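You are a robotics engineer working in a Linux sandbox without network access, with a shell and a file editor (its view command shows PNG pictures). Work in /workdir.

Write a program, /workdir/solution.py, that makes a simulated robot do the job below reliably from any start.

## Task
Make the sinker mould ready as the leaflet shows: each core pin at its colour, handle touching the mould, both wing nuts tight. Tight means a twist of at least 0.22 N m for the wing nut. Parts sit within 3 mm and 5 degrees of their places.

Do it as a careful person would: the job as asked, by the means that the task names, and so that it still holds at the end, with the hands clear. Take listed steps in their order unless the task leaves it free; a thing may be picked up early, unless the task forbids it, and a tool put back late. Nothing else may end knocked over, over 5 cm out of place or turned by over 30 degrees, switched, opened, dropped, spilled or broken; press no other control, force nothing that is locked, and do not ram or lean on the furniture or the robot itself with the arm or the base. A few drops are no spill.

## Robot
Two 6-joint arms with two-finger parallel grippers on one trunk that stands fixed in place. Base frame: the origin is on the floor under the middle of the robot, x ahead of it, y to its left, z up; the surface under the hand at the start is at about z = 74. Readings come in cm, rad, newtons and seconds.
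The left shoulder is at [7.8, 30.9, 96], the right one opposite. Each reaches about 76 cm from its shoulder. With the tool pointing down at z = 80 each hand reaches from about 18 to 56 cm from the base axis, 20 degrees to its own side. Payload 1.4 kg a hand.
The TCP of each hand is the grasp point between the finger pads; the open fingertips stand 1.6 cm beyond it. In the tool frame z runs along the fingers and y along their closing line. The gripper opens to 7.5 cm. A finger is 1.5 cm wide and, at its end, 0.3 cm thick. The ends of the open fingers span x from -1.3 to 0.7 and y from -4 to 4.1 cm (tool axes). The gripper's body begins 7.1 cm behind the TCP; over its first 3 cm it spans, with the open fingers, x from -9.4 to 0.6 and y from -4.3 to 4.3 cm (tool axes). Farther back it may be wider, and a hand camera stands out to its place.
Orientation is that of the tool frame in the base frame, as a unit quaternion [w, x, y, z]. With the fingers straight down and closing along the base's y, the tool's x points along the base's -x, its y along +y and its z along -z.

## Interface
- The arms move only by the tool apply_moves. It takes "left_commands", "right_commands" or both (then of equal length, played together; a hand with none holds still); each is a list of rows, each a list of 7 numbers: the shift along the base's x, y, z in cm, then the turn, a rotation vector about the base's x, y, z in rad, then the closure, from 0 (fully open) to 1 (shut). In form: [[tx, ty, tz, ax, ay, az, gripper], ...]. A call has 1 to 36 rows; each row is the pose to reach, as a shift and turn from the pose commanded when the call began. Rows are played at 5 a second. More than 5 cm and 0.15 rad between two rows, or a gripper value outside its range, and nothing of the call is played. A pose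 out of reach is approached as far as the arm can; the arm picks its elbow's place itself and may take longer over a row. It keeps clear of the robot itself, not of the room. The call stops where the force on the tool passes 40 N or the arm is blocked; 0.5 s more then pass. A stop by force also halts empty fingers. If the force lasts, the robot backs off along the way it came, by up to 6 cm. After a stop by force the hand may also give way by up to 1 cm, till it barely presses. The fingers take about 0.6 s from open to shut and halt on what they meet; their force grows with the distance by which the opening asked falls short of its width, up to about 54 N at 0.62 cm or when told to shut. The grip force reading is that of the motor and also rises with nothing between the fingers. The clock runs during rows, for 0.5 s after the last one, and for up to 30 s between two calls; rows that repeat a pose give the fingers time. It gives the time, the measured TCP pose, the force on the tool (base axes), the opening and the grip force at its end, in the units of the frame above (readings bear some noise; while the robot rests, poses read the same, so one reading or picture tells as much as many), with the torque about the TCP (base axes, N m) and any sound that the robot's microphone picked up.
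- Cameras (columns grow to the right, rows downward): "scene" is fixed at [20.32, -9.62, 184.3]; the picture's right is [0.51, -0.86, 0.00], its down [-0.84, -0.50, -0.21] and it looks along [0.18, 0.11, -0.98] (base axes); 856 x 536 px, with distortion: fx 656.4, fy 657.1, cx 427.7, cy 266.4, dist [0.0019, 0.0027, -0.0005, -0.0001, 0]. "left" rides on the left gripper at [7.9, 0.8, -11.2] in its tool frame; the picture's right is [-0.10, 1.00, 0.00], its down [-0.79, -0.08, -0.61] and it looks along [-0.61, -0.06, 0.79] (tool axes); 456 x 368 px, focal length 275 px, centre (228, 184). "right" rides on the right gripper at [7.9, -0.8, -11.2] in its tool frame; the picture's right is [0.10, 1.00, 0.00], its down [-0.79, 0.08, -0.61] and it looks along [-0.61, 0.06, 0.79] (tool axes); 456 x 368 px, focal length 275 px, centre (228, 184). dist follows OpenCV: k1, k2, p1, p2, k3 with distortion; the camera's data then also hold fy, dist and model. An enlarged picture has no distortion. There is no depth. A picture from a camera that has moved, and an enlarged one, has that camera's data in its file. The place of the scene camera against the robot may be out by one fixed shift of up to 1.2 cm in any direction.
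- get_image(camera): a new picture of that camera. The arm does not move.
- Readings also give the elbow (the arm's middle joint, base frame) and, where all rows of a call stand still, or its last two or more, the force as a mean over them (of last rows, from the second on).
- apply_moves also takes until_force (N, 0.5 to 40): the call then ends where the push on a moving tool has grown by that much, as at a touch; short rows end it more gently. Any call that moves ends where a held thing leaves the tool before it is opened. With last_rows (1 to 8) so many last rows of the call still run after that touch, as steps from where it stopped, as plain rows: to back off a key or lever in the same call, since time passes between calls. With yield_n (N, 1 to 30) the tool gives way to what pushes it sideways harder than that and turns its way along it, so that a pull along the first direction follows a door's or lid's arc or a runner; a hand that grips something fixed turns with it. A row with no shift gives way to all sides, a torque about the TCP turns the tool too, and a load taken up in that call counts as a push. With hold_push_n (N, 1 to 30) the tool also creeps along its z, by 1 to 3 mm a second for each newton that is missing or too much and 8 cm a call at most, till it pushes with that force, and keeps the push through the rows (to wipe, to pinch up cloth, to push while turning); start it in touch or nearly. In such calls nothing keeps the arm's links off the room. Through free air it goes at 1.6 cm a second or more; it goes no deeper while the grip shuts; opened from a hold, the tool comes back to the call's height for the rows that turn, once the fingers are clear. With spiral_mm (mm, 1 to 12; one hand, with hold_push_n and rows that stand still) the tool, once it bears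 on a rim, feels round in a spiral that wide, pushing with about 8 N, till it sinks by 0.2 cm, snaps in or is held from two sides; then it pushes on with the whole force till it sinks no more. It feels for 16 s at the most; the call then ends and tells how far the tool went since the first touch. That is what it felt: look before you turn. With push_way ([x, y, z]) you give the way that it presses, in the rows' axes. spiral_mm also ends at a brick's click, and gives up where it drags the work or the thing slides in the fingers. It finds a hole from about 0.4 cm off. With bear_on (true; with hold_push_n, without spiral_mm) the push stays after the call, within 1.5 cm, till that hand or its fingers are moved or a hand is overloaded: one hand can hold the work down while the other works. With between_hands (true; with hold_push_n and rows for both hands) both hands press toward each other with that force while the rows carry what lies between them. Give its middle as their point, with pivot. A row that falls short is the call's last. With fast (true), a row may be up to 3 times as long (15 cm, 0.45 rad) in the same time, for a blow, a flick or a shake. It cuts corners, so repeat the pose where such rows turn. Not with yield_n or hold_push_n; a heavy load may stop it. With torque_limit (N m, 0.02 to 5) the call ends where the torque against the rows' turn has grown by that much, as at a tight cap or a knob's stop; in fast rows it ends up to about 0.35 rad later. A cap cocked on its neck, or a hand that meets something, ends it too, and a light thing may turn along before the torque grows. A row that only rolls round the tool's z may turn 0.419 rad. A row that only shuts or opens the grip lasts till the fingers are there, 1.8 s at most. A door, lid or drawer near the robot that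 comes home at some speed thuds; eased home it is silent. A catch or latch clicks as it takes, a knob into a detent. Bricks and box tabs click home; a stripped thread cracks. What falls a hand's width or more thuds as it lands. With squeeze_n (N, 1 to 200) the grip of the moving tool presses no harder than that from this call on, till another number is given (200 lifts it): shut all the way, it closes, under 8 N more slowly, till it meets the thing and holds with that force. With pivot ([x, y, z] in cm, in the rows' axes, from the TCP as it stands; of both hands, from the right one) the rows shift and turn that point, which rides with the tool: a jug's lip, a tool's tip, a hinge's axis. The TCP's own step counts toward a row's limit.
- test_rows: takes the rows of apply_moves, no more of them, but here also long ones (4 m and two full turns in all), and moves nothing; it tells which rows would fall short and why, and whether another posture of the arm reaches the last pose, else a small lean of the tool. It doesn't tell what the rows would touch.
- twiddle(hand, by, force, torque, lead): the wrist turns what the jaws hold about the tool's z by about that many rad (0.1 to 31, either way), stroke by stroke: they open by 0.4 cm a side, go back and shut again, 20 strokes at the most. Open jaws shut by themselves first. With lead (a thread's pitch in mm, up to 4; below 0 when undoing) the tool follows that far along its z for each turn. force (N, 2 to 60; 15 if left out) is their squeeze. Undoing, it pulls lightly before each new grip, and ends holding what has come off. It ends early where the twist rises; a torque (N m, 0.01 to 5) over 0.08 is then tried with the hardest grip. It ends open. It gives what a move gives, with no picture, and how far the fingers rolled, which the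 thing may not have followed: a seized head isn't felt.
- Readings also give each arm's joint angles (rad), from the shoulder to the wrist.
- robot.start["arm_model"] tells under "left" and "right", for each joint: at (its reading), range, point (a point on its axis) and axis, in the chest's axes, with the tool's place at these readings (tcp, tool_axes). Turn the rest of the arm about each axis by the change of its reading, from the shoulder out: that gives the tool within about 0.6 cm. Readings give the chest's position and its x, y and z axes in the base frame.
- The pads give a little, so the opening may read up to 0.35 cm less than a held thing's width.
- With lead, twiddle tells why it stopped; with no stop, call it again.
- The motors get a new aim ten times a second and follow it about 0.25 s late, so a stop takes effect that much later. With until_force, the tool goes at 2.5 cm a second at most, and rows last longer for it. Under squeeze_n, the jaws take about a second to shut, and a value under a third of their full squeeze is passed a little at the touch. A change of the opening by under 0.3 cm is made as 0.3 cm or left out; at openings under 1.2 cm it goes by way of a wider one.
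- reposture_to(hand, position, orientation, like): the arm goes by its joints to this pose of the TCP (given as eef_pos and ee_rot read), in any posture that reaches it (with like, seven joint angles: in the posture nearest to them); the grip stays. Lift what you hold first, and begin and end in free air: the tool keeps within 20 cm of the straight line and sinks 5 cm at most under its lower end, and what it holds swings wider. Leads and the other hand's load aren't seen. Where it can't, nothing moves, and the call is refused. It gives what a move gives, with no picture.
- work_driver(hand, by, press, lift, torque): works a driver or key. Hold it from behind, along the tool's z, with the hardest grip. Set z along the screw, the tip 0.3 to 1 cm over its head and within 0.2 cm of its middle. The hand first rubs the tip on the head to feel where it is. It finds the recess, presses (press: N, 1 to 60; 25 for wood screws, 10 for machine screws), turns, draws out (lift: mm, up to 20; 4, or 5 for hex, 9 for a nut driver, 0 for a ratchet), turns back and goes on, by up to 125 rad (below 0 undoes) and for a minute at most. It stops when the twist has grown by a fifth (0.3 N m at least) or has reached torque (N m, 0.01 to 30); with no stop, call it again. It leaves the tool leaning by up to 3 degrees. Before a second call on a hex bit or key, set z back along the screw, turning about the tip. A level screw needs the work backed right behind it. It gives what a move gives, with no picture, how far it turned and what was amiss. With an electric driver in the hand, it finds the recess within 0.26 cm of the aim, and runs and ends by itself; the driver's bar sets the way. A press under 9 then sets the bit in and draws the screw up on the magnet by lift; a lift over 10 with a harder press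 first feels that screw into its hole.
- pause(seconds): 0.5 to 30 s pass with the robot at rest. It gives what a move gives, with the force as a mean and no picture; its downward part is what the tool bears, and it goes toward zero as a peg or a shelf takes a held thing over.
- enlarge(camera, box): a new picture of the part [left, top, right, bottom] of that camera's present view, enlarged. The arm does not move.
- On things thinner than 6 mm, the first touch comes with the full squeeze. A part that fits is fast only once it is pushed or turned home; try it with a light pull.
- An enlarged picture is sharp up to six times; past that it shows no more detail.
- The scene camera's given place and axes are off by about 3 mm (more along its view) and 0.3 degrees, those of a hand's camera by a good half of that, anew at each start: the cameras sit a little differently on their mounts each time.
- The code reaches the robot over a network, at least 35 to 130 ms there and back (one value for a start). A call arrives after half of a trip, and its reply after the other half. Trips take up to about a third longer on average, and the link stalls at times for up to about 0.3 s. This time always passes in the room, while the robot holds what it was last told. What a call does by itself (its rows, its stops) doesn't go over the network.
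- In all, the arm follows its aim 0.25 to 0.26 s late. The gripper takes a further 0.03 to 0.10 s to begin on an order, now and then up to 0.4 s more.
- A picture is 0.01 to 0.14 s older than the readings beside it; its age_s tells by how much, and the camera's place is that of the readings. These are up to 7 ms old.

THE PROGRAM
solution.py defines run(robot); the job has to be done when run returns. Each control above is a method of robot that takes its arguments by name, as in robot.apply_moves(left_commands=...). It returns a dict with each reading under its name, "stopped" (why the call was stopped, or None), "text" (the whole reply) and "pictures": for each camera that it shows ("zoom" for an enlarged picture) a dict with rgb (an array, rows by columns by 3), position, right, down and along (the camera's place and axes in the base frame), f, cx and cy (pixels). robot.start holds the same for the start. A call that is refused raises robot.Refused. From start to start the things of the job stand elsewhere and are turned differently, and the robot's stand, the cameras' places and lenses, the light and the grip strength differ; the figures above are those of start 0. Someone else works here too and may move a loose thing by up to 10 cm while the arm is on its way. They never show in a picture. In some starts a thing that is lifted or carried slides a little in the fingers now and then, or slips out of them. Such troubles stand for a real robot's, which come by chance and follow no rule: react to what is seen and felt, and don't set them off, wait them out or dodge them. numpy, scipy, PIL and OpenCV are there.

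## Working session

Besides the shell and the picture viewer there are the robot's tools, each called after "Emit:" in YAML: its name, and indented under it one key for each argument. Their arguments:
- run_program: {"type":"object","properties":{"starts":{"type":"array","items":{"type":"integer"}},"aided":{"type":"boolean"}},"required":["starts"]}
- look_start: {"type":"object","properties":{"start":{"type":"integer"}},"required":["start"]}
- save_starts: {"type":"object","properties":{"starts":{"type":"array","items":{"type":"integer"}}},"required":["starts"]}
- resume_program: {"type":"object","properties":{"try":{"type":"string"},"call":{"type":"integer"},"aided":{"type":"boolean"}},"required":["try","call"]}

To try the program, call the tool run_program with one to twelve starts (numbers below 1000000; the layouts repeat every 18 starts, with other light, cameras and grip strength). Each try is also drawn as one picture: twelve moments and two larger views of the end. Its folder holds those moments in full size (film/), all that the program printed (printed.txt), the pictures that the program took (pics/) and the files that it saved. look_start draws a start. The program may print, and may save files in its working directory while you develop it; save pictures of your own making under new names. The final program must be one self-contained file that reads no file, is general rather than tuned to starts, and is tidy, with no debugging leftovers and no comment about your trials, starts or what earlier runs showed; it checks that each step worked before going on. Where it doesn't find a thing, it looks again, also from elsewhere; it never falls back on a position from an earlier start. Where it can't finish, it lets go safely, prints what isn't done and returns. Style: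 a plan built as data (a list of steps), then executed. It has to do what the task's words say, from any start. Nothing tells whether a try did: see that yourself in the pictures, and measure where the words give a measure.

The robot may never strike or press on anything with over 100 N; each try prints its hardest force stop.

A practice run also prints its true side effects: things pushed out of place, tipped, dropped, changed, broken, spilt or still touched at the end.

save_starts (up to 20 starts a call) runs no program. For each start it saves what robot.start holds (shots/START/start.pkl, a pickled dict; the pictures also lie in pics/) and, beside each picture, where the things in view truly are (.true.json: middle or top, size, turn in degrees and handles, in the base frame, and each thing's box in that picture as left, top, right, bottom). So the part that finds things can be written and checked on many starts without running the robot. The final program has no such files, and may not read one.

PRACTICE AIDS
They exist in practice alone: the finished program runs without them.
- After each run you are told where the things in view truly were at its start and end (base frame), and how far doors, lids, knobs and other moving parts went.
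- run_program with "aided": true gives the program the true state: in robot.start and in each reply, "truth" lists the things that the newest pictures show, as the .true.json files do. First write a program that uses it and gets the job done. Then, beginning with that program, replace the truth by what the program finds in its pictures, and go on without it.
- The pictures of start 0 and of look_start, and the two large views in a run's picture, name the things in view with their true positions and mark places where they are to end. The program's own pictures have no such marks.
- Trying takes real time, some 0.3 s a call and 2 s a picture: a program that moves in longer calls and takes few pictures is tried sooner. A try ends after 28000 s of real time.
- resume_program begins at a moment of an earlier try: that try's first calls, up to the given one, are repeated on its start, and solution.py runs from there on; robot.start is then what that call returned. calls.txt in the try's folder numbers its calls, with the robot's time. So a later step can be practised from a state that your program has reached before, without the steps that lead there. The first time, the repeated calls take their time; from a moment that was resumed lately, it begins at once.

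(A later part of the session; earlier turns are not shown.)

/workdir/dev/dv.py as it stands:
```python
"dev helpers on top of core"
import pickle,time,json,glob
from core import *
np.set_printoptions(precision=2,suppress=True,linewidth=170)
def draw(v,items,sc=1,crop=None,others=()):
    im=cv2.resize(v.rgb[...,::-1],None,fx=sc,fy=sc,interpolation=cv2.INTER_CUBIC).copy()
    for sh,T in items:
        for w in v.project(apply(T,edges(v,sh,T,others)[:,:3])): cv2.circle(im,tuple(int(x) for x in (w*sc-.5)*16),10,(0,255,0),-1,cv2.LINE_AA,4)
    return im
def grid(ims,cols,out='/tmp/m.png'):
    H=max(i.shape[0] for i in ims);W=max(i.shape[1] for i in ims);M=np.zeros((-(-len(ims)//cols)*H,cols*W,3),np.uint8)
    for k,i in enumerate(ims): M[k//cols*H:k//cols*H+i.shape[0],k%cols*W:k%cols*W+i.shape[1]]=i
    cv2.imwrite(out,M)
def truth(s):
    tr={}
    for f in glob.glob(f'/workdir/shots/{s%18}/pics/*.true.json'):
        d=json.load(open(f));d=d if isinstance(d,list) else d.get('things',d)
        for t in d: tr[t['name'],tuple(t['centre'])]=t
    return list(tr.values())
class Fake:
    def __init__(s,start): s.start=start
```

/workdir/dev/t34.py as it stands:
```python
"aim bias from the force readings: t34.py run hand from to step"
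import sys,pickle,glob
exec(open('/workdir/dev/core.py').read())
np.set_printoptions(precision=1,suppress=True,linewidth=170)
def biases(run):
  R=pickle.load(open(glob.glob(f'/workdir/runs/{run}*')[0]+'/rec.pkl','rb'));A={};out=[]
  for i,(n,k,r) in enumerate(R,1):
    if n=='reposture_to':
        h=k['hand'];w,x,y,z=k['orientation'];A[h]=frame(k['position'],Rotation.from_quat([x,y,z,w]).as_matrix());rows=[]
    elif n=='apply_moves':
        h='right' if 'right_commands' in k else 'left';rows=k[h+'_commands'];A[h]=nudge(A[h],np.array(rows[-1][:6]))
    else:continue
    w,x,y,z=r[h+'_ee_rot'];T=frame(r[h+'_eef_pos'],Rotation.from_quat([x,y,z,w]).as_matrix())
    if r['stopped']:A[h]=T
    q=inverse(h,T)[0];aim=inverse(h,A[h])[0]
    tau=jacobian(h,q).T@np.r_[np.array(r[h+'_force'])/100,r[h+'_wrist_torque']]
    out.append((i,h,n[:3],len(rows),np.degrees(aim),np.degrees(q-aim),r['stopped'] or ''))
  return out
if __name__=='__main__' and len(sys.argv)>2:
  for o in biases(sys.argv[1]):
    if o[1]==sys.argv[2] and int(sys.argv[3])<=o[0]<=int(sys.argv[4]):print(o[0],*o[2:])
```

```bash
cd /workdir/dev; ./S 045 | cut -c1-220; grep -h UNSETT ../runs/045_*/log.txt | cut -c1-120 | awk '{print $4}' | sort | uniq -c; grep UNSETT ../runs/045_*/log.txt | grep grasp | cut -c1-140
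```

```text
== 045_start112 1352 calls 1259s
  (rec3) 119:mw 119:ld 174:rd 
  194 UNSETTLED grasp [-0.05 -0.06  0.13] (0.1, 0.1)
   225:mw 225:1 273:2 332:3 
  363 UNSETTLED align [ 0.04  0.03 -0.13] (0.05, 0.16)
   396:4 
  416 UNSETTLED grasp [-0.03 -0.03 -0.12] (0.1, 0.1)
   450:5 514:6 567:tw 567:to (regri1) 666:cb 666:lw 719:rw 768:ln 816:rn 879:lnT (take_14,tq2) 1079:rnT (take_14,tq2) 1283:mi 
  1352 The mould is ready.
== 045_start113 1418 calls 1316s
  (rec3) 111:mw (SURP2,drag2,check2) 150:ld 
  182 UNSETTLED align [ 0.02 -0.03  0.11] (0.05, 0.16)
   (touch1) 
  228 UNSETTLED align [ 0.09 -0.06  0.1 ] (0.05, 0.16)
   256:rd 
  274 UNSETTLED grasp [-0.25 -0.04 -0.51] (0.1, 0.1)
  294 UNSETTLED align [-0.04  0.02 -0.16] (0.05, 0.16)
   326:mw 326:1 
  355 UNSETTLED align [0.02 0.03 0.18] (0.05, 0.16)
   378:2 447:3 
  477 UNSETTLED align [ 0.14 -0.06  0.29] (0.05, 0.16)
  489 UNSETTLED align [ 0.03  0.01 -0.09] (0.05, 0.16)
   513:4 
  532 UNSETTLED grasp [0.1  0.01 0.1 ] (0.1, 0.1)
   569:5 
  600 UNSETTLED align [ 0.04  0.02 -0.13] (0.05, 0.16)
  612 UNSETTLED align [-0.02  0.04 -0.16] (0.05, 0.16)
   631:6 685:tw 685:to 752:cb 752:lw 
  786 UNSETTLED align [0.1  0.11 0.24] (0.06, 0.16)
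   811:rw 856:ln 907:rn 963:lnT (take_14,tq2) 1162:rnT (take_14,tq2) 1364:mi (SURP1,drag1,check1) 
  1418 The mould is ready.
== 045_start114 1536 calls 1424s
  (rec3) 111:mw (SURP3,drag3,check3) 175:ld 221:rd 279:mw 279:1 333:2 391:3 453:4 507:5 560:6 
  597 UNSETTLED align [ 0.07 -0.01  0.04] (0.05, 0.16)
  620 UNSETTLED align [ 0.07 -0.06  0.11] (0.05, 0.16)
   635:tw 635:to 
  682 UNSETTLED align [0.07 0.03 0.15] (0.06, 0.16)
   (regri1) 757:cb 757:lw 
  798 UNSETTLED align [0.07 0.07 0.16] (0.06, 0.16)
   839:rw 894:ln 939:rn (rec2) 
  970 right nut on its stud: the nut is not where it was
   974:rn 1038:lnT (take_14,tq2) 1232:rnT (take_14,tq2) 1434:mi 
  1451 apply_moves stopped in row 4 (left hand): the arm was blocked (hand on something outside); the commanded p
   (SURP2,drag2,check2) 
  1536 The mould is ready.
== 045_start115 1461 calls 1317s
  (rec3) 119:mw (SURP2,drag2,check2) 164:ld 221:rd 
  238 UNSETTLED grasp [ 0.05  0.   -0.13] (0.1, 0.1)
  255 UNSETTLED align [ 0.03 -0.04  0.15] (0.05, 0.16)
   286:mw 286:1 
  318 UNSETTLED align [0.07 0.01 0.05] (0.05, 0.16)
   355:2 401:3 
  419 UNSETTLED grasp [-0.04  0.01 -0.12] (0.1, 0.1)
   459:4 
  478 UNSETTLED grasp [-0.03 -0.01 -0.12] (0.1, 0.1)
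   511:5 
  529 UNSETTLED grasp [-0.03 -0.01  0.15] (0.1, 0.1)
  546 UNSETTLED align [ 0.05  0.03 -0.15] (0.05, 0.16)
   590:6 
  608 UNSETTLED grasp [ 0.02 -0.01 -0.12] (0.1, 0.1)
  625 UNSETTLED align [ 0.02 -0.05  0.11] (0.05, 0.16)
   669:tw 669:to (regri1) 768:cb 768:lw 
  787 UNSETTLED grasp [ 0.   -0.    0.13] (0.1, 0.1)
   822:rw 865:ln 909:rn 969:lnT (take_14,tq2) 1171:rnT (take_14,tq2) 1376:mi (SURP2,drag2,check2) 
  1461 The mould is ready.
== 045_start116 1599 calls 1504s
  (rec3) 119:mw (SURP3,drag3,check3) 187:ld 
  205 UNSETTLED grasp [ 0.08 -0.01 -0.12] (0.1, 0.1)
   248:rd 298:mw 298:1 344:2 
  363 UNSETTLED grasp [0.01 0.   0.13] (0.1, 0.1)
   399:3 458:4 
  476 UNSETTLED grasp [0.04 0.   0.15] (0.1, 0.1)
   520:5 561:6 
  579 UNSETTLED grasp [0.06 0.   0.13] (0.1, 0.1)
   629:tw 629:to (set_d1,regri1) 764:cb 764:lw 
  797 UNSETTLED align [0.03 0.03 0.2 ] (0.06, 0.16)
   826:rw 871:ln 927:rn (rec1,set_d2) 
  1023 UNSETTLED grasp [-0.04  0.08 -0.19] (0.1, 0.1)
   (set_d1) 1103:lnT (take_14,tq2) 1308:rnT (take_14,tq2) 1511:mi (SURP2,drag2,check2) 
  1599 The mould is ready.
== 045_start117 1487 calls 1338s
  (rec3) 111:mw (SURP3,drag3,check3) 185:ld 
  218 UNSETTLED align [-0.11  0.04 -0.29] (0.05, 0.16)
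   250:rd 316:mw 316:1 
  336 UNSETTLED grasp [-0.05  0.01 -0.12] (0.1, 0.1)
   373:2 
  408 UNSETTLED align [-0.    0.01 -0.06] (0.05, 0.16)
   439:3 
  478 UNSETTLED align [-0.1   0.12 -0.14] (0.05, 0.16)
   509:4 567:5 
  596 UNSETTLED align [0.03 0.04 0.09] (0.05, 0.16)
   622:6 
  650 UNSETTLED align [ 0.14 -0.04  0.17] (0.05, 0.16)
   689:tw 689:to 777:cb 777:lw 
  800 UNSETTLED grasp [ 0.02 -0.   -0.11] (0.1, 0.1)
  817 UNSETTLED align [0.11 0.11 0.08] (0.06, 0.16)
   843:rw 890:ln 943:rn 994:lnT (take_14,tq2) 1198:rnT (take_14,tq2) 1398:mi (SURP2,drag2,check2) 
  1487 The mould is ready.
== 045_start124 1592 calls 1434s
  (rec3) 119:mw 119:ld 
  145 UNSETTLED grasp [-0.06 -0.01  0.14] (0.1, 0.1)
  162 UNSETTLED align [-0.09  0.03 -0.02] (0.05, 0.16)
   201:rd 
  221 UNSETTLED grasp [-0.   -0.01  0.16] (0.1, 0.1)
   246:mw 246:1 
  287 UNSETTLED align [-0.06 -0.04  0.01] (0.05, 0.16)
   313:2 
  329 UNSETTLED grasp [ 0.26 -0.03 -0.1 ] (0.25, 0.2)
  339 UNSETTLED grasp [ 0.3  -0.04 -0.27] (0.1, 0.1)
  348 UNSETTLED grasp [-0.07  0.02  0.03] (0.1, 0.1)
   385:3 426:4 
  458 UNSETTLED align [-0.01  0.02  0.14] (0.05, 0.16)
   497:5 
  515 UNSETTLED grasp [ 0.06  0.   -0.11] (0.1, 0.1)
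  532 UNSETTLED align [-0.03  0.05  0.06] (0.05, 0.16)
   568:6 636:tw 636:to 
  676 UNSETTLED grasp [-0.03  0.01  0.12] (0.1, 0.1)
   (regri1) 757:cb 757:lw 
  782 UNSETTLED grasp [-0.02  0.    0.05] (0.1, 0.1)
   814:rw 854:ln 
  877 UNSETTLED grasp [-0.    0.07  0.09] (0.1, 0.1)
  879 apply_moves stopped in row 5 (right hand): the held thing left the tool; the commanded pose is now the mea
  879 left nut on its stud: stopped in row 5 (right hand): the held thing left the tool; the commanded pose is now the measured one
   (rec1) 889:ln 
  911 UNSETTLED grasp [ 0.14 -0.03 -0.07] (0.1, 0.1)
   (set_d1) 
  946 UNSETTLED grasp [ 0.08 -0.07  0.06] (0.1, 0.1)
   997:rn (rec1) 
  1013 right nut on its stud: the nut is not where it was
   1017:rn (set_d2) 1136:lnT (take_14,tq2) 1341:rnT (take_14,tq2) 1536:mi 
  1592 The mould is ready.
== 045_start125 1413 calls 1310s
  (rec3) 111:mw 111:ld 
  162 UNSETTLED align [-0.02  0.    0.09] (0.05, 0.16)
   174:rd 
  197 UNSETTLED grasp [ 0.06  0.02 -0.12] (0.1, 0.1)
   228:mw 228:1 268:2 308:3 
  337 UNSETTLED align [ 0.02  0.02 -0.12] (0.05, 0.16)
   360:4 410:5 449:6 509:tw 509:to 
  562 UNSETTLED align [-0.05 -0.04  0.08] (0.06, 0.16)
   (regri1) 642:cb 642:lw 
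  680 UNSETTLED align [-0.07  0.02 -0.16] (0.06, 0.16)
   708:rw 760:ln (set_d1) 847:rn (set_d1) 961:lnT (take_13,tq2) 1155:rnT (take_14,tq2) 1360:mi 
  1413 The mould is ready.
== 045_start126 1472 calls 1350s
  (rec3) 111:mw (SURP2,drag2,check2) 152:ld 201:rd 262:mw 262:1 313:2 359:3 409:4 
  439 UNSETTLED align [-0.18  0.2  -0.36] (0.05, 0.16)
   494:5 
  523 UNSETTLED align [ 0.06 -0.09  0.07] (0.05, 0.16)
  535 UNSETTLED align [ 0.08 -0.08  0.31] (0.05, 0.16)
   564:6 
  582 UNSETTLED grasp [-0.06 -0.01 -0.04] (0.1, 0.1)
  599 UNSETTLED align [ 0.11 -0.15 -0.04] (0.05, 0.16)
   642:tw 642:to 
  705 UNSETTLED align [0.08 0.07 0.08] (0.06, 0.16)
   737:cb 737:lw 
  758 UNSETTLED grasp [ 0.05  0.02 -0.11] (0.1, 0.1)
   786:rw 843:ln 906:rn 
  929 UNSETTLED grasp [-0.03  0.03  0.05] (0.1, 0.1)
   (set_d1) 1003:lnT (take_14,tq2) 1208:rnT (take_14,tq2) 1409:mi (SURP1,drag1,check1) 
  1472 The mould is ready.
== 045_start127 1543 calls 1437s
  (rec3) 119:mw (SURP2,drag2,check2) 172:ld 293:rd 338:mw 338:1 391:2 452:3 492:4 531:5 
  563 UNSETTLED align [-0.11  0.12 -0.14] (0.05, 0.16)
   600:6 
  618 UNSETTLED grasp [0.01 0.01 0.11] (0.1, 0.1)
   666:tw 666:to (regri1) 776:cb 776:lw 827:rw 868:ln 
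  882 UNSETTLED grasp [0.26 0.1  0.37] (0.1, 0.3)
  895 UNSETTLED grasp [-0.06 -0.02  0.02] (0.1, 0.1)
   934:rn (set_d2) 1040:lnT (take_14,tq2) 1245:rnT (take_14,tq2) 1469:mi (SURP2,drag2,check2) 
  1543 The mould is ready.
== 045_start128 1366 calls 1273s
  (rec3) 113:mw (SURP2,drag2,check2) 155:ld 199:rd 254:mw 254:1 310:2 358:3 403:4 449:5 
  466 UNSETTLED grasp [ 0.05 -0.04 -0.12] (0.1, 0.1)
   501:6 550:tw 550:to 
  616 UNSETTLED align [ 0.02 -0.02 -0.14] (0.06, 0.16)
   641:cb 641:lw 696:rw 
  715 UNSETTLED grasp [ 0.01 -0.01  0.11] (0.1, 0.1)
   750:ln 803:rn 869:lnT (take_14,tq2) 1071:rnT (take_14,tq2) 1273:mi (SURP2,drag2,check2) 
  1366 The mould is ready.
== 045_start144 1372 calls 1264s
  (rec3) 111:mw (SURP2,drag2,check2) 151:ld 
  171 UNSETTLED grasp [ 0.    0.01 -0.11] (0.1, 0.1)
   213:rd 255:mw 255:1 304:2 348:3 408:4 451:5 
  468 UNSETTLED grasp [-0.02 -0.03 -0.11] (0.1, 0.1)
   501:6 
  530 UNSETTLED align [-0.03  0.04 -0.02] (0.05, 0.16)
  552 UNSETTLED align [-0.04 -0.   -0.19] (0.05, 0.16)
   578:tw 578:to 641:cb 641:lw 690:rw 727:ln 787:rn 
  804 apply_moves stopped in row 3 (right hand): the force on the tool passed its limit at 40 N (the readings ar
  804 right nut on its stud: stopped in row 3 (right hand): the force on the tool passed its limit at 40 N (the readings are from after the stop);
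   808:rn (set_d1) 908:lnT (take_9) 
  1039 UNSETTLED take_hold [-0.09  0.   -0.21] (0.16, 0.14)
   (take_5,tq2) 1113:rnT (take_14,tq2) 1317:mi (SURP1,drag1,check1) 
  1372 The mould is ready.
     42 align
     39 grasp
      1 take_hold
../runs/045_start112/log.txt:[194 295s] UNSETTLED grasp [-0.05 -0.06  0.13] (0.1, 0.1)
../runs/045_start112/log.txt:[416 432s] UNSETTLED grasp [-0.03 -0.03 -0.12] (0.1, 0.1)
../runs/045_start113/log.txt:[274 364s] UNSETTLED grasp [-0.25 -0.04 -0.51] (0.1, 0.1)
../runs/045_start113/log.txt:[532 514s] UNSETTLED grasp [0.1  0.01 0.1 ] (0.1, 0.1)
../runs/045_start115/log.txt:[238 326s] UNSETTLED grasp [ 0.05  0.   -0.13] (0.1, 0.1)
../runs/045_start115/log.txt:[419 432s] UNSETTLED grasp [-0.04  0.01 -0.12] (0.1, 0.1)
../runs/045_start115/log.txt:[478 462s] UNSETTLED grasp [-0.03 -0.01 -0.12] (0.1, 0.1)
../runs/045_start115/log.txt:[529 491s] UNSETTLED grasp [-0.03 -0.01  0.15] (0.1, 0.1)
../runs/045_start115/log.txt:[608 537s] UNSETTLED grasp [ 0.02 -0.01 -0.12] (0.1, 0.1)
../runs/045_start115/log.txt:[787 661s] UNSETTLED grasp [ 0.   -0.    0.13] (0.1, 0.1)
../runs/045_start116/log.txt:[205 309s] UNSETTLED grasp [ 0.08 -0.01 -0.12] (0.1, 0.1)
../runs/045_start116/log.txt:[363 407s] UNSETTLED grasp [0.01 0.   0.13] (0.1, 0.1)
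../runs/045_start116/log.txt:[476 473s] UNSETTLED grasp [0.04 0.   0.15] (0.1, 0.1)
../runs/045_start116/log.txt:[579 536s] UNSETTLED grasp [0.06 0.   0.13] (0.1, 0.1)
../runs/045_start116/log.txt:[1023 943s] UNSETTLED grasp [-0.04  0.08 -0.19] (0.1, 0.1)
../runs/045_start117/log.txt:[336 379s] UNSETTLED grasp [-0.05  0.01 -0.12] (0.1, 0.1)
../runs/045_start117/log.txt:[800 676s] UNSETTLED grasp [ 0.02 -0.   -0.11] (0.1, 0.1)
../runs/045_start124/log.txt:[145 257s] UNSETTLED grasp [-0.06 -0.01  0.14] (0.1, 0.1)
../runs/045_start124/log.txt:[221 304s] UNSETTLED grasp [-0.   -0.01  0.16] (0.1, 0.1)
../runs/045_start124/log.txt:[329 371s] UNSETTLED grasp [ 0.26 -0.03 -0.1 ] (0.25, 0.2)
../runs/045_start124/log.txt:[339 378s] UNSETTLED grasp [ 0.3  -0.04 -0.27] (0.1, 0.1)
../runs/045_start124/log.txt:[348 382s] UNSETTLED grasp [-0.07  0.02  0.03] (0.1, 0.1)
../runs/045_start124/log.txt:[515 480s] UNSETTLED grasp [ 0.06  0.   -0.11] (0.1, 0.1)
../runs/045_start124/log.txt:[676 571s] UNSETTLED grasp [-0.03  0.01  0.12] (0.1, 0.1)
../runs/045_start124/log.txt:[782 654s] UNSETTLED grasp [-0.02  0.    0.05] (0.1, 0.1)
../runs/045_start124/log.txt:[877 732s] UNSETTLED grasp [-0.    0.07  0.09] (0.1, 0.1)
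../runs/045_start124/log.txt:[911 769s] UNSETTLED grasp [ 0.14 -0.03 -0.07] (0.1, 0.1)
../runs/045_start124/log.txt:[946 790s] UNSETTLED grasp [ 0.08 -0.07  0.06] (0.1, 0.1)
../runs/045_start125/log.txt:[197 292s] UNSETTLED grasp [ 0.06  0.02 -0.12] (0.1, 0.1)
../runs/045_start126/log.txt:[582 546s] UNSETTLED grasp [-0.06 -0.01 -0.04] (0.1, 0.1)
../runs/045_start126/log.txt:[758 671s] UNSETTLED grasp [ 0.05  0.02 -0.11] (0.1, 0.1)
../runs/045_start126/log.txt:[929 813s] UNSETTLED grasp [-0.03  0.03  0.05] (0.1, 0.1)
../runs/045_start127/log.txt:[618 554s] UNSETTLED grasp [0.01 0.01 0.11] (0.1, 0.1)
../runs/045_start127/log.txt:[882 757s] UNSETTLED grasp [0.26 0.1  0.37] (0.1, 0.3)
../runs/045_start127/log.txt:[895 762s] UNSETTLED grasp [-0.06 -0.02  0.02] (0.1, 0.1)
../runs/045_start128/log.txt:[466 471s] UNSETTLED grasp [ 0.05 -0.04 -0.12] (0.1, 0.1)
../runs/045_start128/log.txt:[715 643s] UNSETTLED grasp [ 0.01 -0.01  0.11] (0.1, 0.1)
../runs/045_start144/log.txt:[171 291s] UNSETTLED grasp [ 0.    0.01 -0.11] (0.1, 0.1)
../runs/045_start144/log.txt:[468 477s] UNSETTLED grasp [-0.02 -0.03 -0.11] (0.1, 0.1)
```

View /workdir/runs/045_start116/film.png

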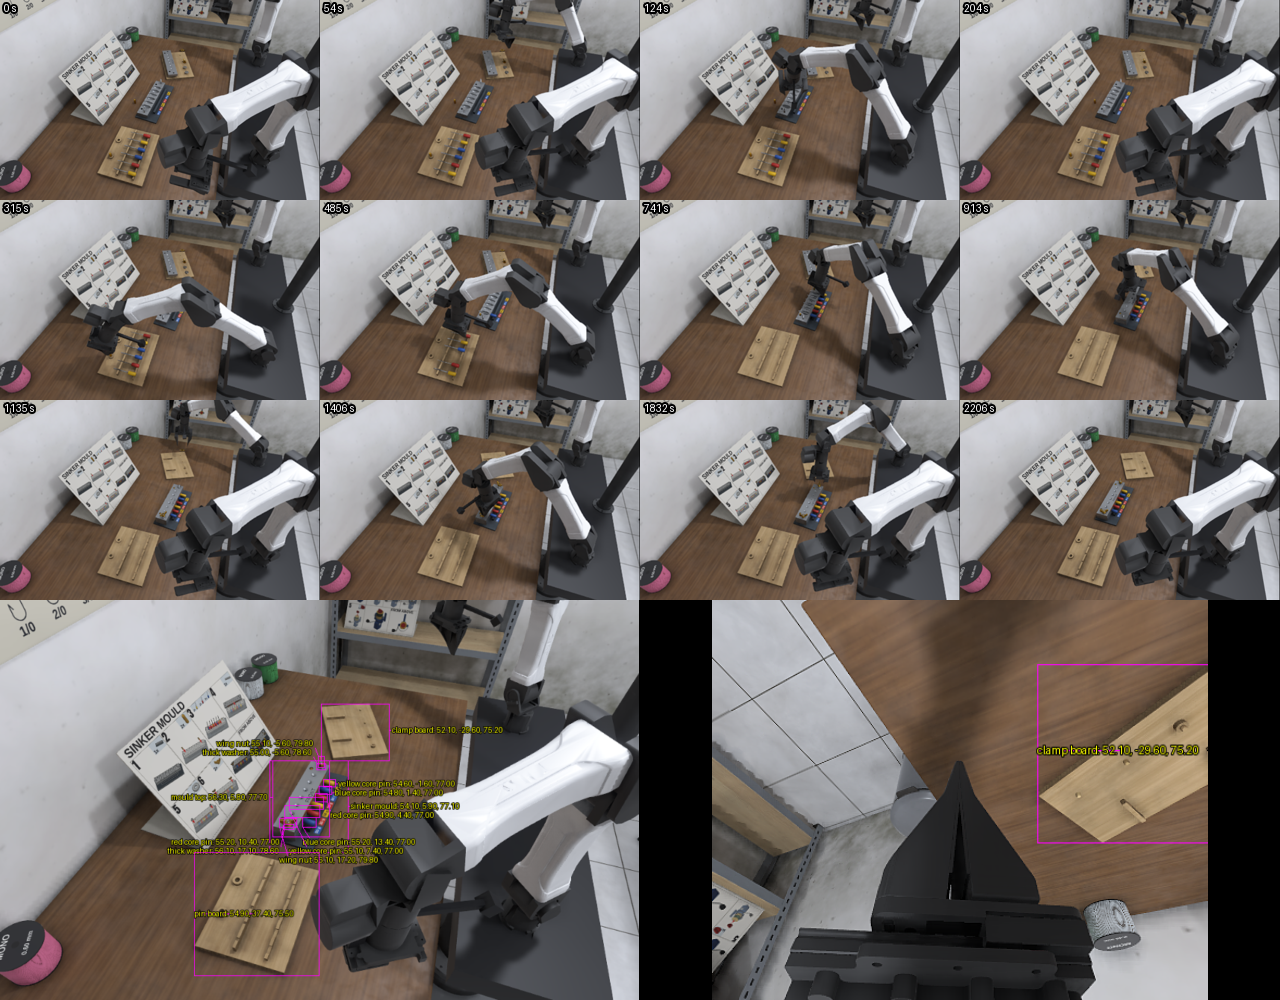

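```bash
cd /workdir/dev; W=220 N=30 ./L 045_start144 785 850; ./r t34.py 045_start144 right 792 808; echo; W=220 N=30 ./L 045_start124 853 890; grep -h "miss dowel" ../runs/045_start11[56]/log.txt | cut -c1-150
```

```text
[786 705s] < miss nut [0. 0. 0.][0. 0. 0.] [([-11.49, -0.7, 3.5], 0, 150)] 
[787 705s] < miss washer [-0.02 -0.03 -0.04][-0.2 -0.3  0. ] [([-11.39, -0.69, 1.6], 0, 210)] 
[787 705s] CHECKPOINT before right nut on its stud
[789 706s] < miss washer None [([11.34, -0.6, 1.6], 0, 180)] 
[792 707s] < miss washer [-0.1  -0.03  0.14][0.1 0.1 0. ] [([11.34, -0.6, 1.6], 0, 180)] 
[792 709s] < plan_route nut [ 36.2 -38.5  74.9] tilt 90 yaw -106 right cost 6.5 lean 36 w 4.1 open 6.5 rel 5.5 goal lean 0 goal lean 26 stop [ 30. -18.  74.] 
[804 715s]   ! apply_moves stopped in row 3 (right hand): the force on the tool passed its limit at 40 N (the readings are from after the stop); the commanded pose is now the measured one
[804 715s] X pick Stopped('stopped in row 3 (right hand): the force on the tool passed its limit at 40 N (the readings are from after the stop); the commanded pose is now the measured one')
[804 715s] right nut on its stud: stopped in row 3 (right hand): the force on the tool passed its limit at 40 N (the readings are from after the stop); the commanded pose is now the measured one
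[808 717s] < recover None 
[808 717s] CHECKPOINT before right nut on its stud
[810 717s] < miss washer None [([11.34, -0.6, 1.6], 0, 180)] 
[813 720s] < miss washer [-0.   -0.01 -0.2 ][ 0.2  0.9 -0. ] [([11.34, -0.6, 1.6], 0, 180)] 
[813 723s] < plan_route nut [ 36.2 -38.4  74.8] tilt 90 yaw -106 right cost 6.3 lean 36 w 4.1 open 6.5 rel 5.5 goal lean 0 goal lean 26 stop [ 30. -18.  74.] 
[835 735s] < pick w 3.95 held [-0.69  0.01  2.  ] vs plan [ 0.03  0.01 -0.05  0.    0.01 -0.01] 
[847 744s] < set_down ['nut [ 30.4 -17.6  74.5] tilt 1 yaw -23'] 
[847 744s] < plan_route nut [ 30.4 -17.6  74.5] tilt 1 yaw -23 right cost 1.1 lean 1 w 1.7 open 4.1 rel 3.1 goal lean 0 goal lean 1 stop None 
793 app 20 [  -8.1    7.1   61.6 -106.9   -7.7   -0.6] [-0.3  0.6  0.4 -0.1  0.4 -0.9] 
796 app 5 [  -9.4   12.1   63.  -113.5   -6.4   -1.2] [-0.3  0.3  0.2  0.5  0.4 -0.3] 
797 app 3 [  -9.6   12.4   63.3 -114.4   -5.9   -1.1] [-0.  -0.1 -0.  -0.4 -0.1  0. ] 
798 app 3 [  -9.7   12.3   63.3 -114.3   -5.9   -0.7] [ 0.   0.1 -0.1 -0.1 -0.1 -0. ] 
801 app 5 [  -9.9   16.1   63.6 -118.4   -6.    -1.6] [ 0.1  0.  -0.3  1.1 -0.   0.1] 
804 app 3 [  -9.8   17.1   63.3 -118.4   -6.2   -1.5] [0. 0. 0. 0. 0. 0.] stopped in row 3 (right hand): the force on the tool passed its limit at 40 N (the readings are from after the stop); the commanded pose is now the measured one
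805 app 1 [  -9.8   17.1   63.3 -118.4   -6.2   -1.5] [ 0. -0.  0.  0. -0.  0.] 
806 app 3 [  -9.8   17.1   63.3 -118.4   -6.2   -1.5] [ 0. -0.  0.  0. -0.  0.] 
807 app 8 [  -9.1    7.1   61.4 -106.4   -6.4   -0.9] [-0.6 -0.4  0.1 -0.6  0.3 -0.6] 
808 rep 0 [  -9.7    6.7   61.5 -106.9   -6.1   -1.4] [-0.1 -0.   0.  -0.1  0.1 -0.1] 

[854 717s] < miss top [0.02 0.01 0.03][-0.3  0.  -0.2] [([-0.02, 0.1, 0.7], 0, 0)] 
[854 717s] CHECKPOINT before left nut on its stud
[856 718s] < miss washer [ 0.02  0.03 -0.04][-0.5  0.2 -0. ] [([-11.39, -0.59, 1.6], 0, 194)] 
[856 722s] < plan_route nut [ 39.4 -36.5  74.9] tilt 90 yaw -90 right cost 6.7 lean 36 w 4.1 open 6.5 rel 5.5 goal lean 0 goal lean 26 stop [32. -0. 74.] cpu 3
[877 732s] UNSETTLED grasp [-0.    0.07  0.09] (0.1, 0.1)
[879 734s]   ! apply_moves stopped in row 5 (right hand): the held thing left the tool; the commanded pose is now the measured one
[879 734s] X pick Stopped('stopped in row 5 (right hand): the held thing left the tool; the commanded pose is now the measured one')
[879 734s] left nut on its stud: stopped in row 5 (right hand): the held thing left the tool; the commanded pose is now the measured one
[889 744s] recognise [ 39.96 -36.8   78.05] -> ('nut', array([ 39.84, -36.63,  74.5 ]), 1, -94) cpu 3.8
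[889 744s] < refind None cpu 4
[889 744s] < recover None cpu 4
[889 744s] CHECKPOINT before left nut on its stud
[221 318s] < miss dowel [ 0.01 -0.02 -0.04][-0.9  1.  -0.4] [([-9.82, 1.62, -0.2], 0, 223)] 
[286 357s] < miss dowel [ 0.01 -0.01 -0.02][-0.5  0.6  0.1] [([9.82, 1.53, -0.2], 0, 123)] 
[671 578s] < miss dowel None [([-9.82, 1.62, -0.2], 0, 223)] 
[674 580s] < miss dowel [ 0.   -0.   -0.06][-1.9  1.2  0.7] [([-9.82, 1.62, -0.2], 0, 223)] 
[675 580s] < miss dowel [ 0.02 -0.04 -0.03][-0.5  1.1 -0. ] [([9.82, 1.53, -0.2], 0, 123)] 
[758 649s] < miss dowel [0. 0. 0.][0. 0. 0.] [([-9.71, 1.71, -0.2], 1, 218)] 
[759 650s] < miss dowel [0. 0. 0.][0. 0. 0.] [([9.83, 1.63, -0.2], 1, 123)] 
[248 339s] < miss dowel [ 0.    0.   -0.02][-0.7 -0.   0.6] [([-9.86, 1.55, -0.2], 0, 168)] 
[298 372s] < miss dowel [ 0.01 -0.    0.01][-0.7  0.6 -1.3] [([9.82, 1.57, -0.2], 0, 17)] 
[631 568s] < miss dowel None [([-9.86, 1.55, -0.2], 0, 168)] 
[634 569s] < miss dowel [ 0.02 -0.01 -0.08][-1.6  0.6  0.3] [([-9.86, 1.55, -0.2], 0, 168)] 
[635 570s] < miss dowel [ 0.01 -0.01 -0.02][-0.7  0.9 -0.8] [([9.82, 1.57, -0.2], 0, 17)] 
[754 676s] < miss dowel [0. 0. 0.][0. 0. 0.] [([-9.86, 1.65, -0.2], 1, 169)] 
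[755 676s] < miss dowel [0. 0. 0.][0. 0. 0.] [([9.81, 1.67, -0.2], 1, 13)] 
```

```bash
cd /workdir/dev; cat p93_slide.py; W=220 N=30 ./L 045_start114 1433 1480; cat pc.py
```

```text
# ---------------------------------------------------------------- sliding the fixtures

HANDY = 46.0  # How far ahead of the robot the mould is easy to work on.
HANDLES = {'mould': [stud + (STUD_TOP - 0.7) * EZ for stud in STUDS.values()], 'clamp board': WASHER_PEGS[1:]}
FRONTS = {'mould': [vec(x, -2.8, -1.0) for x in (-11.4, 11.4)], 'clamp board': [vec(x, -8.5, 0.6) for x in (-10, 10)]}
FOOTING = 12.0  # The radius at which the table's friction holds a fixture against turning.


class Slider(Fitter):
    """Slides a fixture over the table, one end at a time."""

    def lanes(self, fixture, most):
        """For each thing on the table, how far, up to so much, the fixture can come toward the robot without nearing it."""
        low, high = fixture.shape.points.min(0), fixture.shape.points.max(0)
        rim = np.array([(x, low[1] + y, low[2] + 0.5) for x in np.linspace(low[0] - 1, high[0] + 1, 21) for y in (0, 4, 8)])
        lanes = {}
        for thing in (thing for thing in (*self.fixtures, *self.parts) if thing is not fixture):
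            rooms = [thing.shape.distances(thing.T, apply(fixture.T, rim - way * EY)).min() for way in np.arange(0, most + 1)]
            lanes[thing] = min([most] + [way - 1 for way, room in enumerate(rooms) if room < min(1.0, rooms[0] - 0.1)])
        return lanes

    def stance(self, point, depth, way, width, leans):
        """The arm and the tool frame that best bring the fingertips to a point, and along a way from there."""
        frames = [tool_for(point, spin[:3, 1], rad(lean), depth) for spin in SPINS for lean in leans]
        options = [(max(strain(arm, shifted(T, by)) for by in (0 * way, way, 2 * EZ)), arm, T) for arm in self.arms.values() for T in frames]
        for cost, arm, T in sorted(options, key=lambda option: option[0]):
            if cost < math.inf and clearance(T, width, self.obstacles()) > 0.2:
                return arm, T
        raise Trouble('neither arm can get at it')

    def approach(self, arm, fixture, T, width):
        """Brings the tool to a frame at the fixture from above."""
        pose, arm.closure = inv(fixture.T) @ T, 1 - width / JAWS
        self.travel(arm, shifted(T, 4.5 * EZ))
        if fixture not in self.look(arm):
            raise Trouble('it is not where it was')
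        arm.line_to(shifted(fixture.T @ pose, 0.2 * EZ), 0.7)
        arm.settle(fixture.T @ pose, (0, 0, 1), 0.25, 0.18, 3)

    def pull(self, fixture, handle, way):
        """Takes a stud or a peg between the fingers and draws it along."""
        arm, T = self.stance(apply(fixture.T, handle), 0.6, way, 4.4, range(0, 51, 5))
        self.approach(arm, fixture, T, 4.4)
        arm.grip(0)
        if not 0.4 < arm.width < 2.5:
            raise Trouble('the fingers missed their hold')
        self.drag(arm, fixture, handle, way, 0.0)
        self.let_go(arm, 4.4)

    def shove(self, fixture, front, way):
        """Pushes a point of the front along with the shut fingers, leaning so that their sloping edge stands upright."""
        ahead, point = fixture.T[:3, 1], apply(fixture.T, front)
        arm, T = self.stance(point - 1.6 * ahead, 0.3, way + ahead, 0, (35, 40))
        self.approach(arm, fixture, T, 0)
        self.drag(arm, fixture, front, way, ahead @ (apply(fixture.T, front) - apply(arm.tool(), (FINGER[0, 1], 0, FINGER[0, 0]))))
        arm.line_to(shifted(arm.tool(), -ahead), 0.5, free=False)
        arm.line_to(shifted(arm.tool(), 5 * EZ), 0.8, free=False)
        arm.resync()

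    def drag(self, arm, fixture, point, way, play):
        """Moves the hand that bears on a point of the fixture after so much play, and reckons how the fixture follows."""
        start, lever = shifted(arm.tool(), play * unit(way)), fixture.T[:3, :3] @ (point * (1, 1, 0))
        with contextlib.suppress(Stopped):
            arm.haul(way + play * unit(way))
        moved = gap(arm.tool(), start)[:3] * (1, 1, 0)
        turn = np.cross(lever, moved) / (FOOTING ** 2 + lever @ lever)
        fixture.forget(nudge(fixture.T, np.r_[moved + lever - rot(turn) @ lever, turn]), vec(0.8, 0.8, rad(4)))

    def slide_to(self, fixture, goal, method):
        """Pulls or shoves a fixture till it is about level with a goal frame. Tells whether it is."""
        for part in self.parts:
            if part.anchor is fixture and not part.home and not self.rides_on(part, fixture):
                part.put(self.pin_board, part.T, part.spread)
        points, way = (HANDLES[fixture.name], -goal[:3, 1]) if method == self.pull else (FRONTS[fixture.name], goal[:3, 1])
        least, idle = math.inf, 0
        while idle < 3:
            left = [way @ (apply(goal, point) - apply(fixture.T, point)) for point in points]
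            if max(left) < 1.2:
                return True
            least, idle = min(least, sum(left)), idle + (sum(left) > least - 0.7)
            try:
                method(fixture, points[np.argmax(left)], way * min(max(left), max(left) - min(left) + 6))
            except Trouble as trouble:
                print('sliding the %s: %s' % (fixture.name, trouble))
                self.recover()
            self.check_fixtures([fixture])
        return False

    def rides_on(self, part, fixture):
        under = part.middle() * (1, 1, 0) + (TABLE + 0.5) * EZ
        return fixture.shape.distances(fixture.T, under[None])[0] < 0
[1434 1343s] < miss washer None [([11.4, -0.6, 1.6], 0, 167)] 
[1434 1343s] CHECKPOINT before mould in its place
[1451 1365s]   ! apply_moves stopped in row 4 (left hand): the arm was blocked (hand on something outside); the commanded pose is now the measured one
[1451 1365s] SURPRISE slice(48, 51, None) [0.8  0.8  0.07]
[1451 1365s] < drag left mould [11.4 -2.8 -1. ] [6.03 0.08 0.  ] play 1.1 lean 39 -> [50.19  0.35] -71 F [ 0.2 -0.3 -0.3] 
[1456 1369s] < check_fixtures [50.63  0.24] -71.2 [([48.8, -0.5, 77.1], -72.0)] 
[1472 1387s] SURPRISE slice(48, 51, None) [0.8  0.8  0.07]
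[1472 1387s] < drag left mould [-11.4  -2.8  -1. ] [6.17 0.08 0.  ] play 1.1 lean 43 -> [56.39 -1.41] -89 F [-0.4  0.4  1.8] 
[1477 1392s] < check_fixtures [56.11  0.78] -90.7 [([54.1, 0.7, 77.1], -91.0)] 
[1479 1393s] < miss blue pin [ 0.02 -0.04  0.01][-1.7  0.2  0.1] [([-7.52, -1.13, 0.0], 0, 0)] 
[1480 1393s] < miss red pin [ 0.03 -0.08  0.02][-2.1 -0.2 -0.6] [([-4.52, -1.18, 0.0], 0, 0)] 
"pc.py run cols call... : montage of the pictures taken at (or just before) these calls"
import glob,cv2,sys,os
from dv import grid
d=sorted(glob.glob(f"/workdir/runs/{sys.argv[1]}*"))[0];calls=open(d+'/calls.txt').read().split('\n')
P=sorted((f for f in glob.glob(d+'/pics/*.png') if '/000_' not in f),key=lambda f:int(os.path.basename(f).split('_')[0]))
idx=[i+1 for i,l in enumerate(calls) if 'get_image' in l or 'enlarge' in l][-len(P):];ims=[]
for c in sys.argv[3:]:
    if c[0]=='o':im=cv2.imread(sorted(f for f in glob.glob(d+'/ov/*.jpg') if int(os.path.basename(f)[:4])<=int(c[1:]))[-1])[:,-456:].copy()
    else:
        k=max(i for i,x in enumerate(idx) if x<=int(c));im=cv2.imread(P[k]);cv2.putText(im,str(idx[k]),(3,15),0,.5,(0,255,255),1)
    ims.append(im)
grid(ims,int(sys.argv[2]))
```

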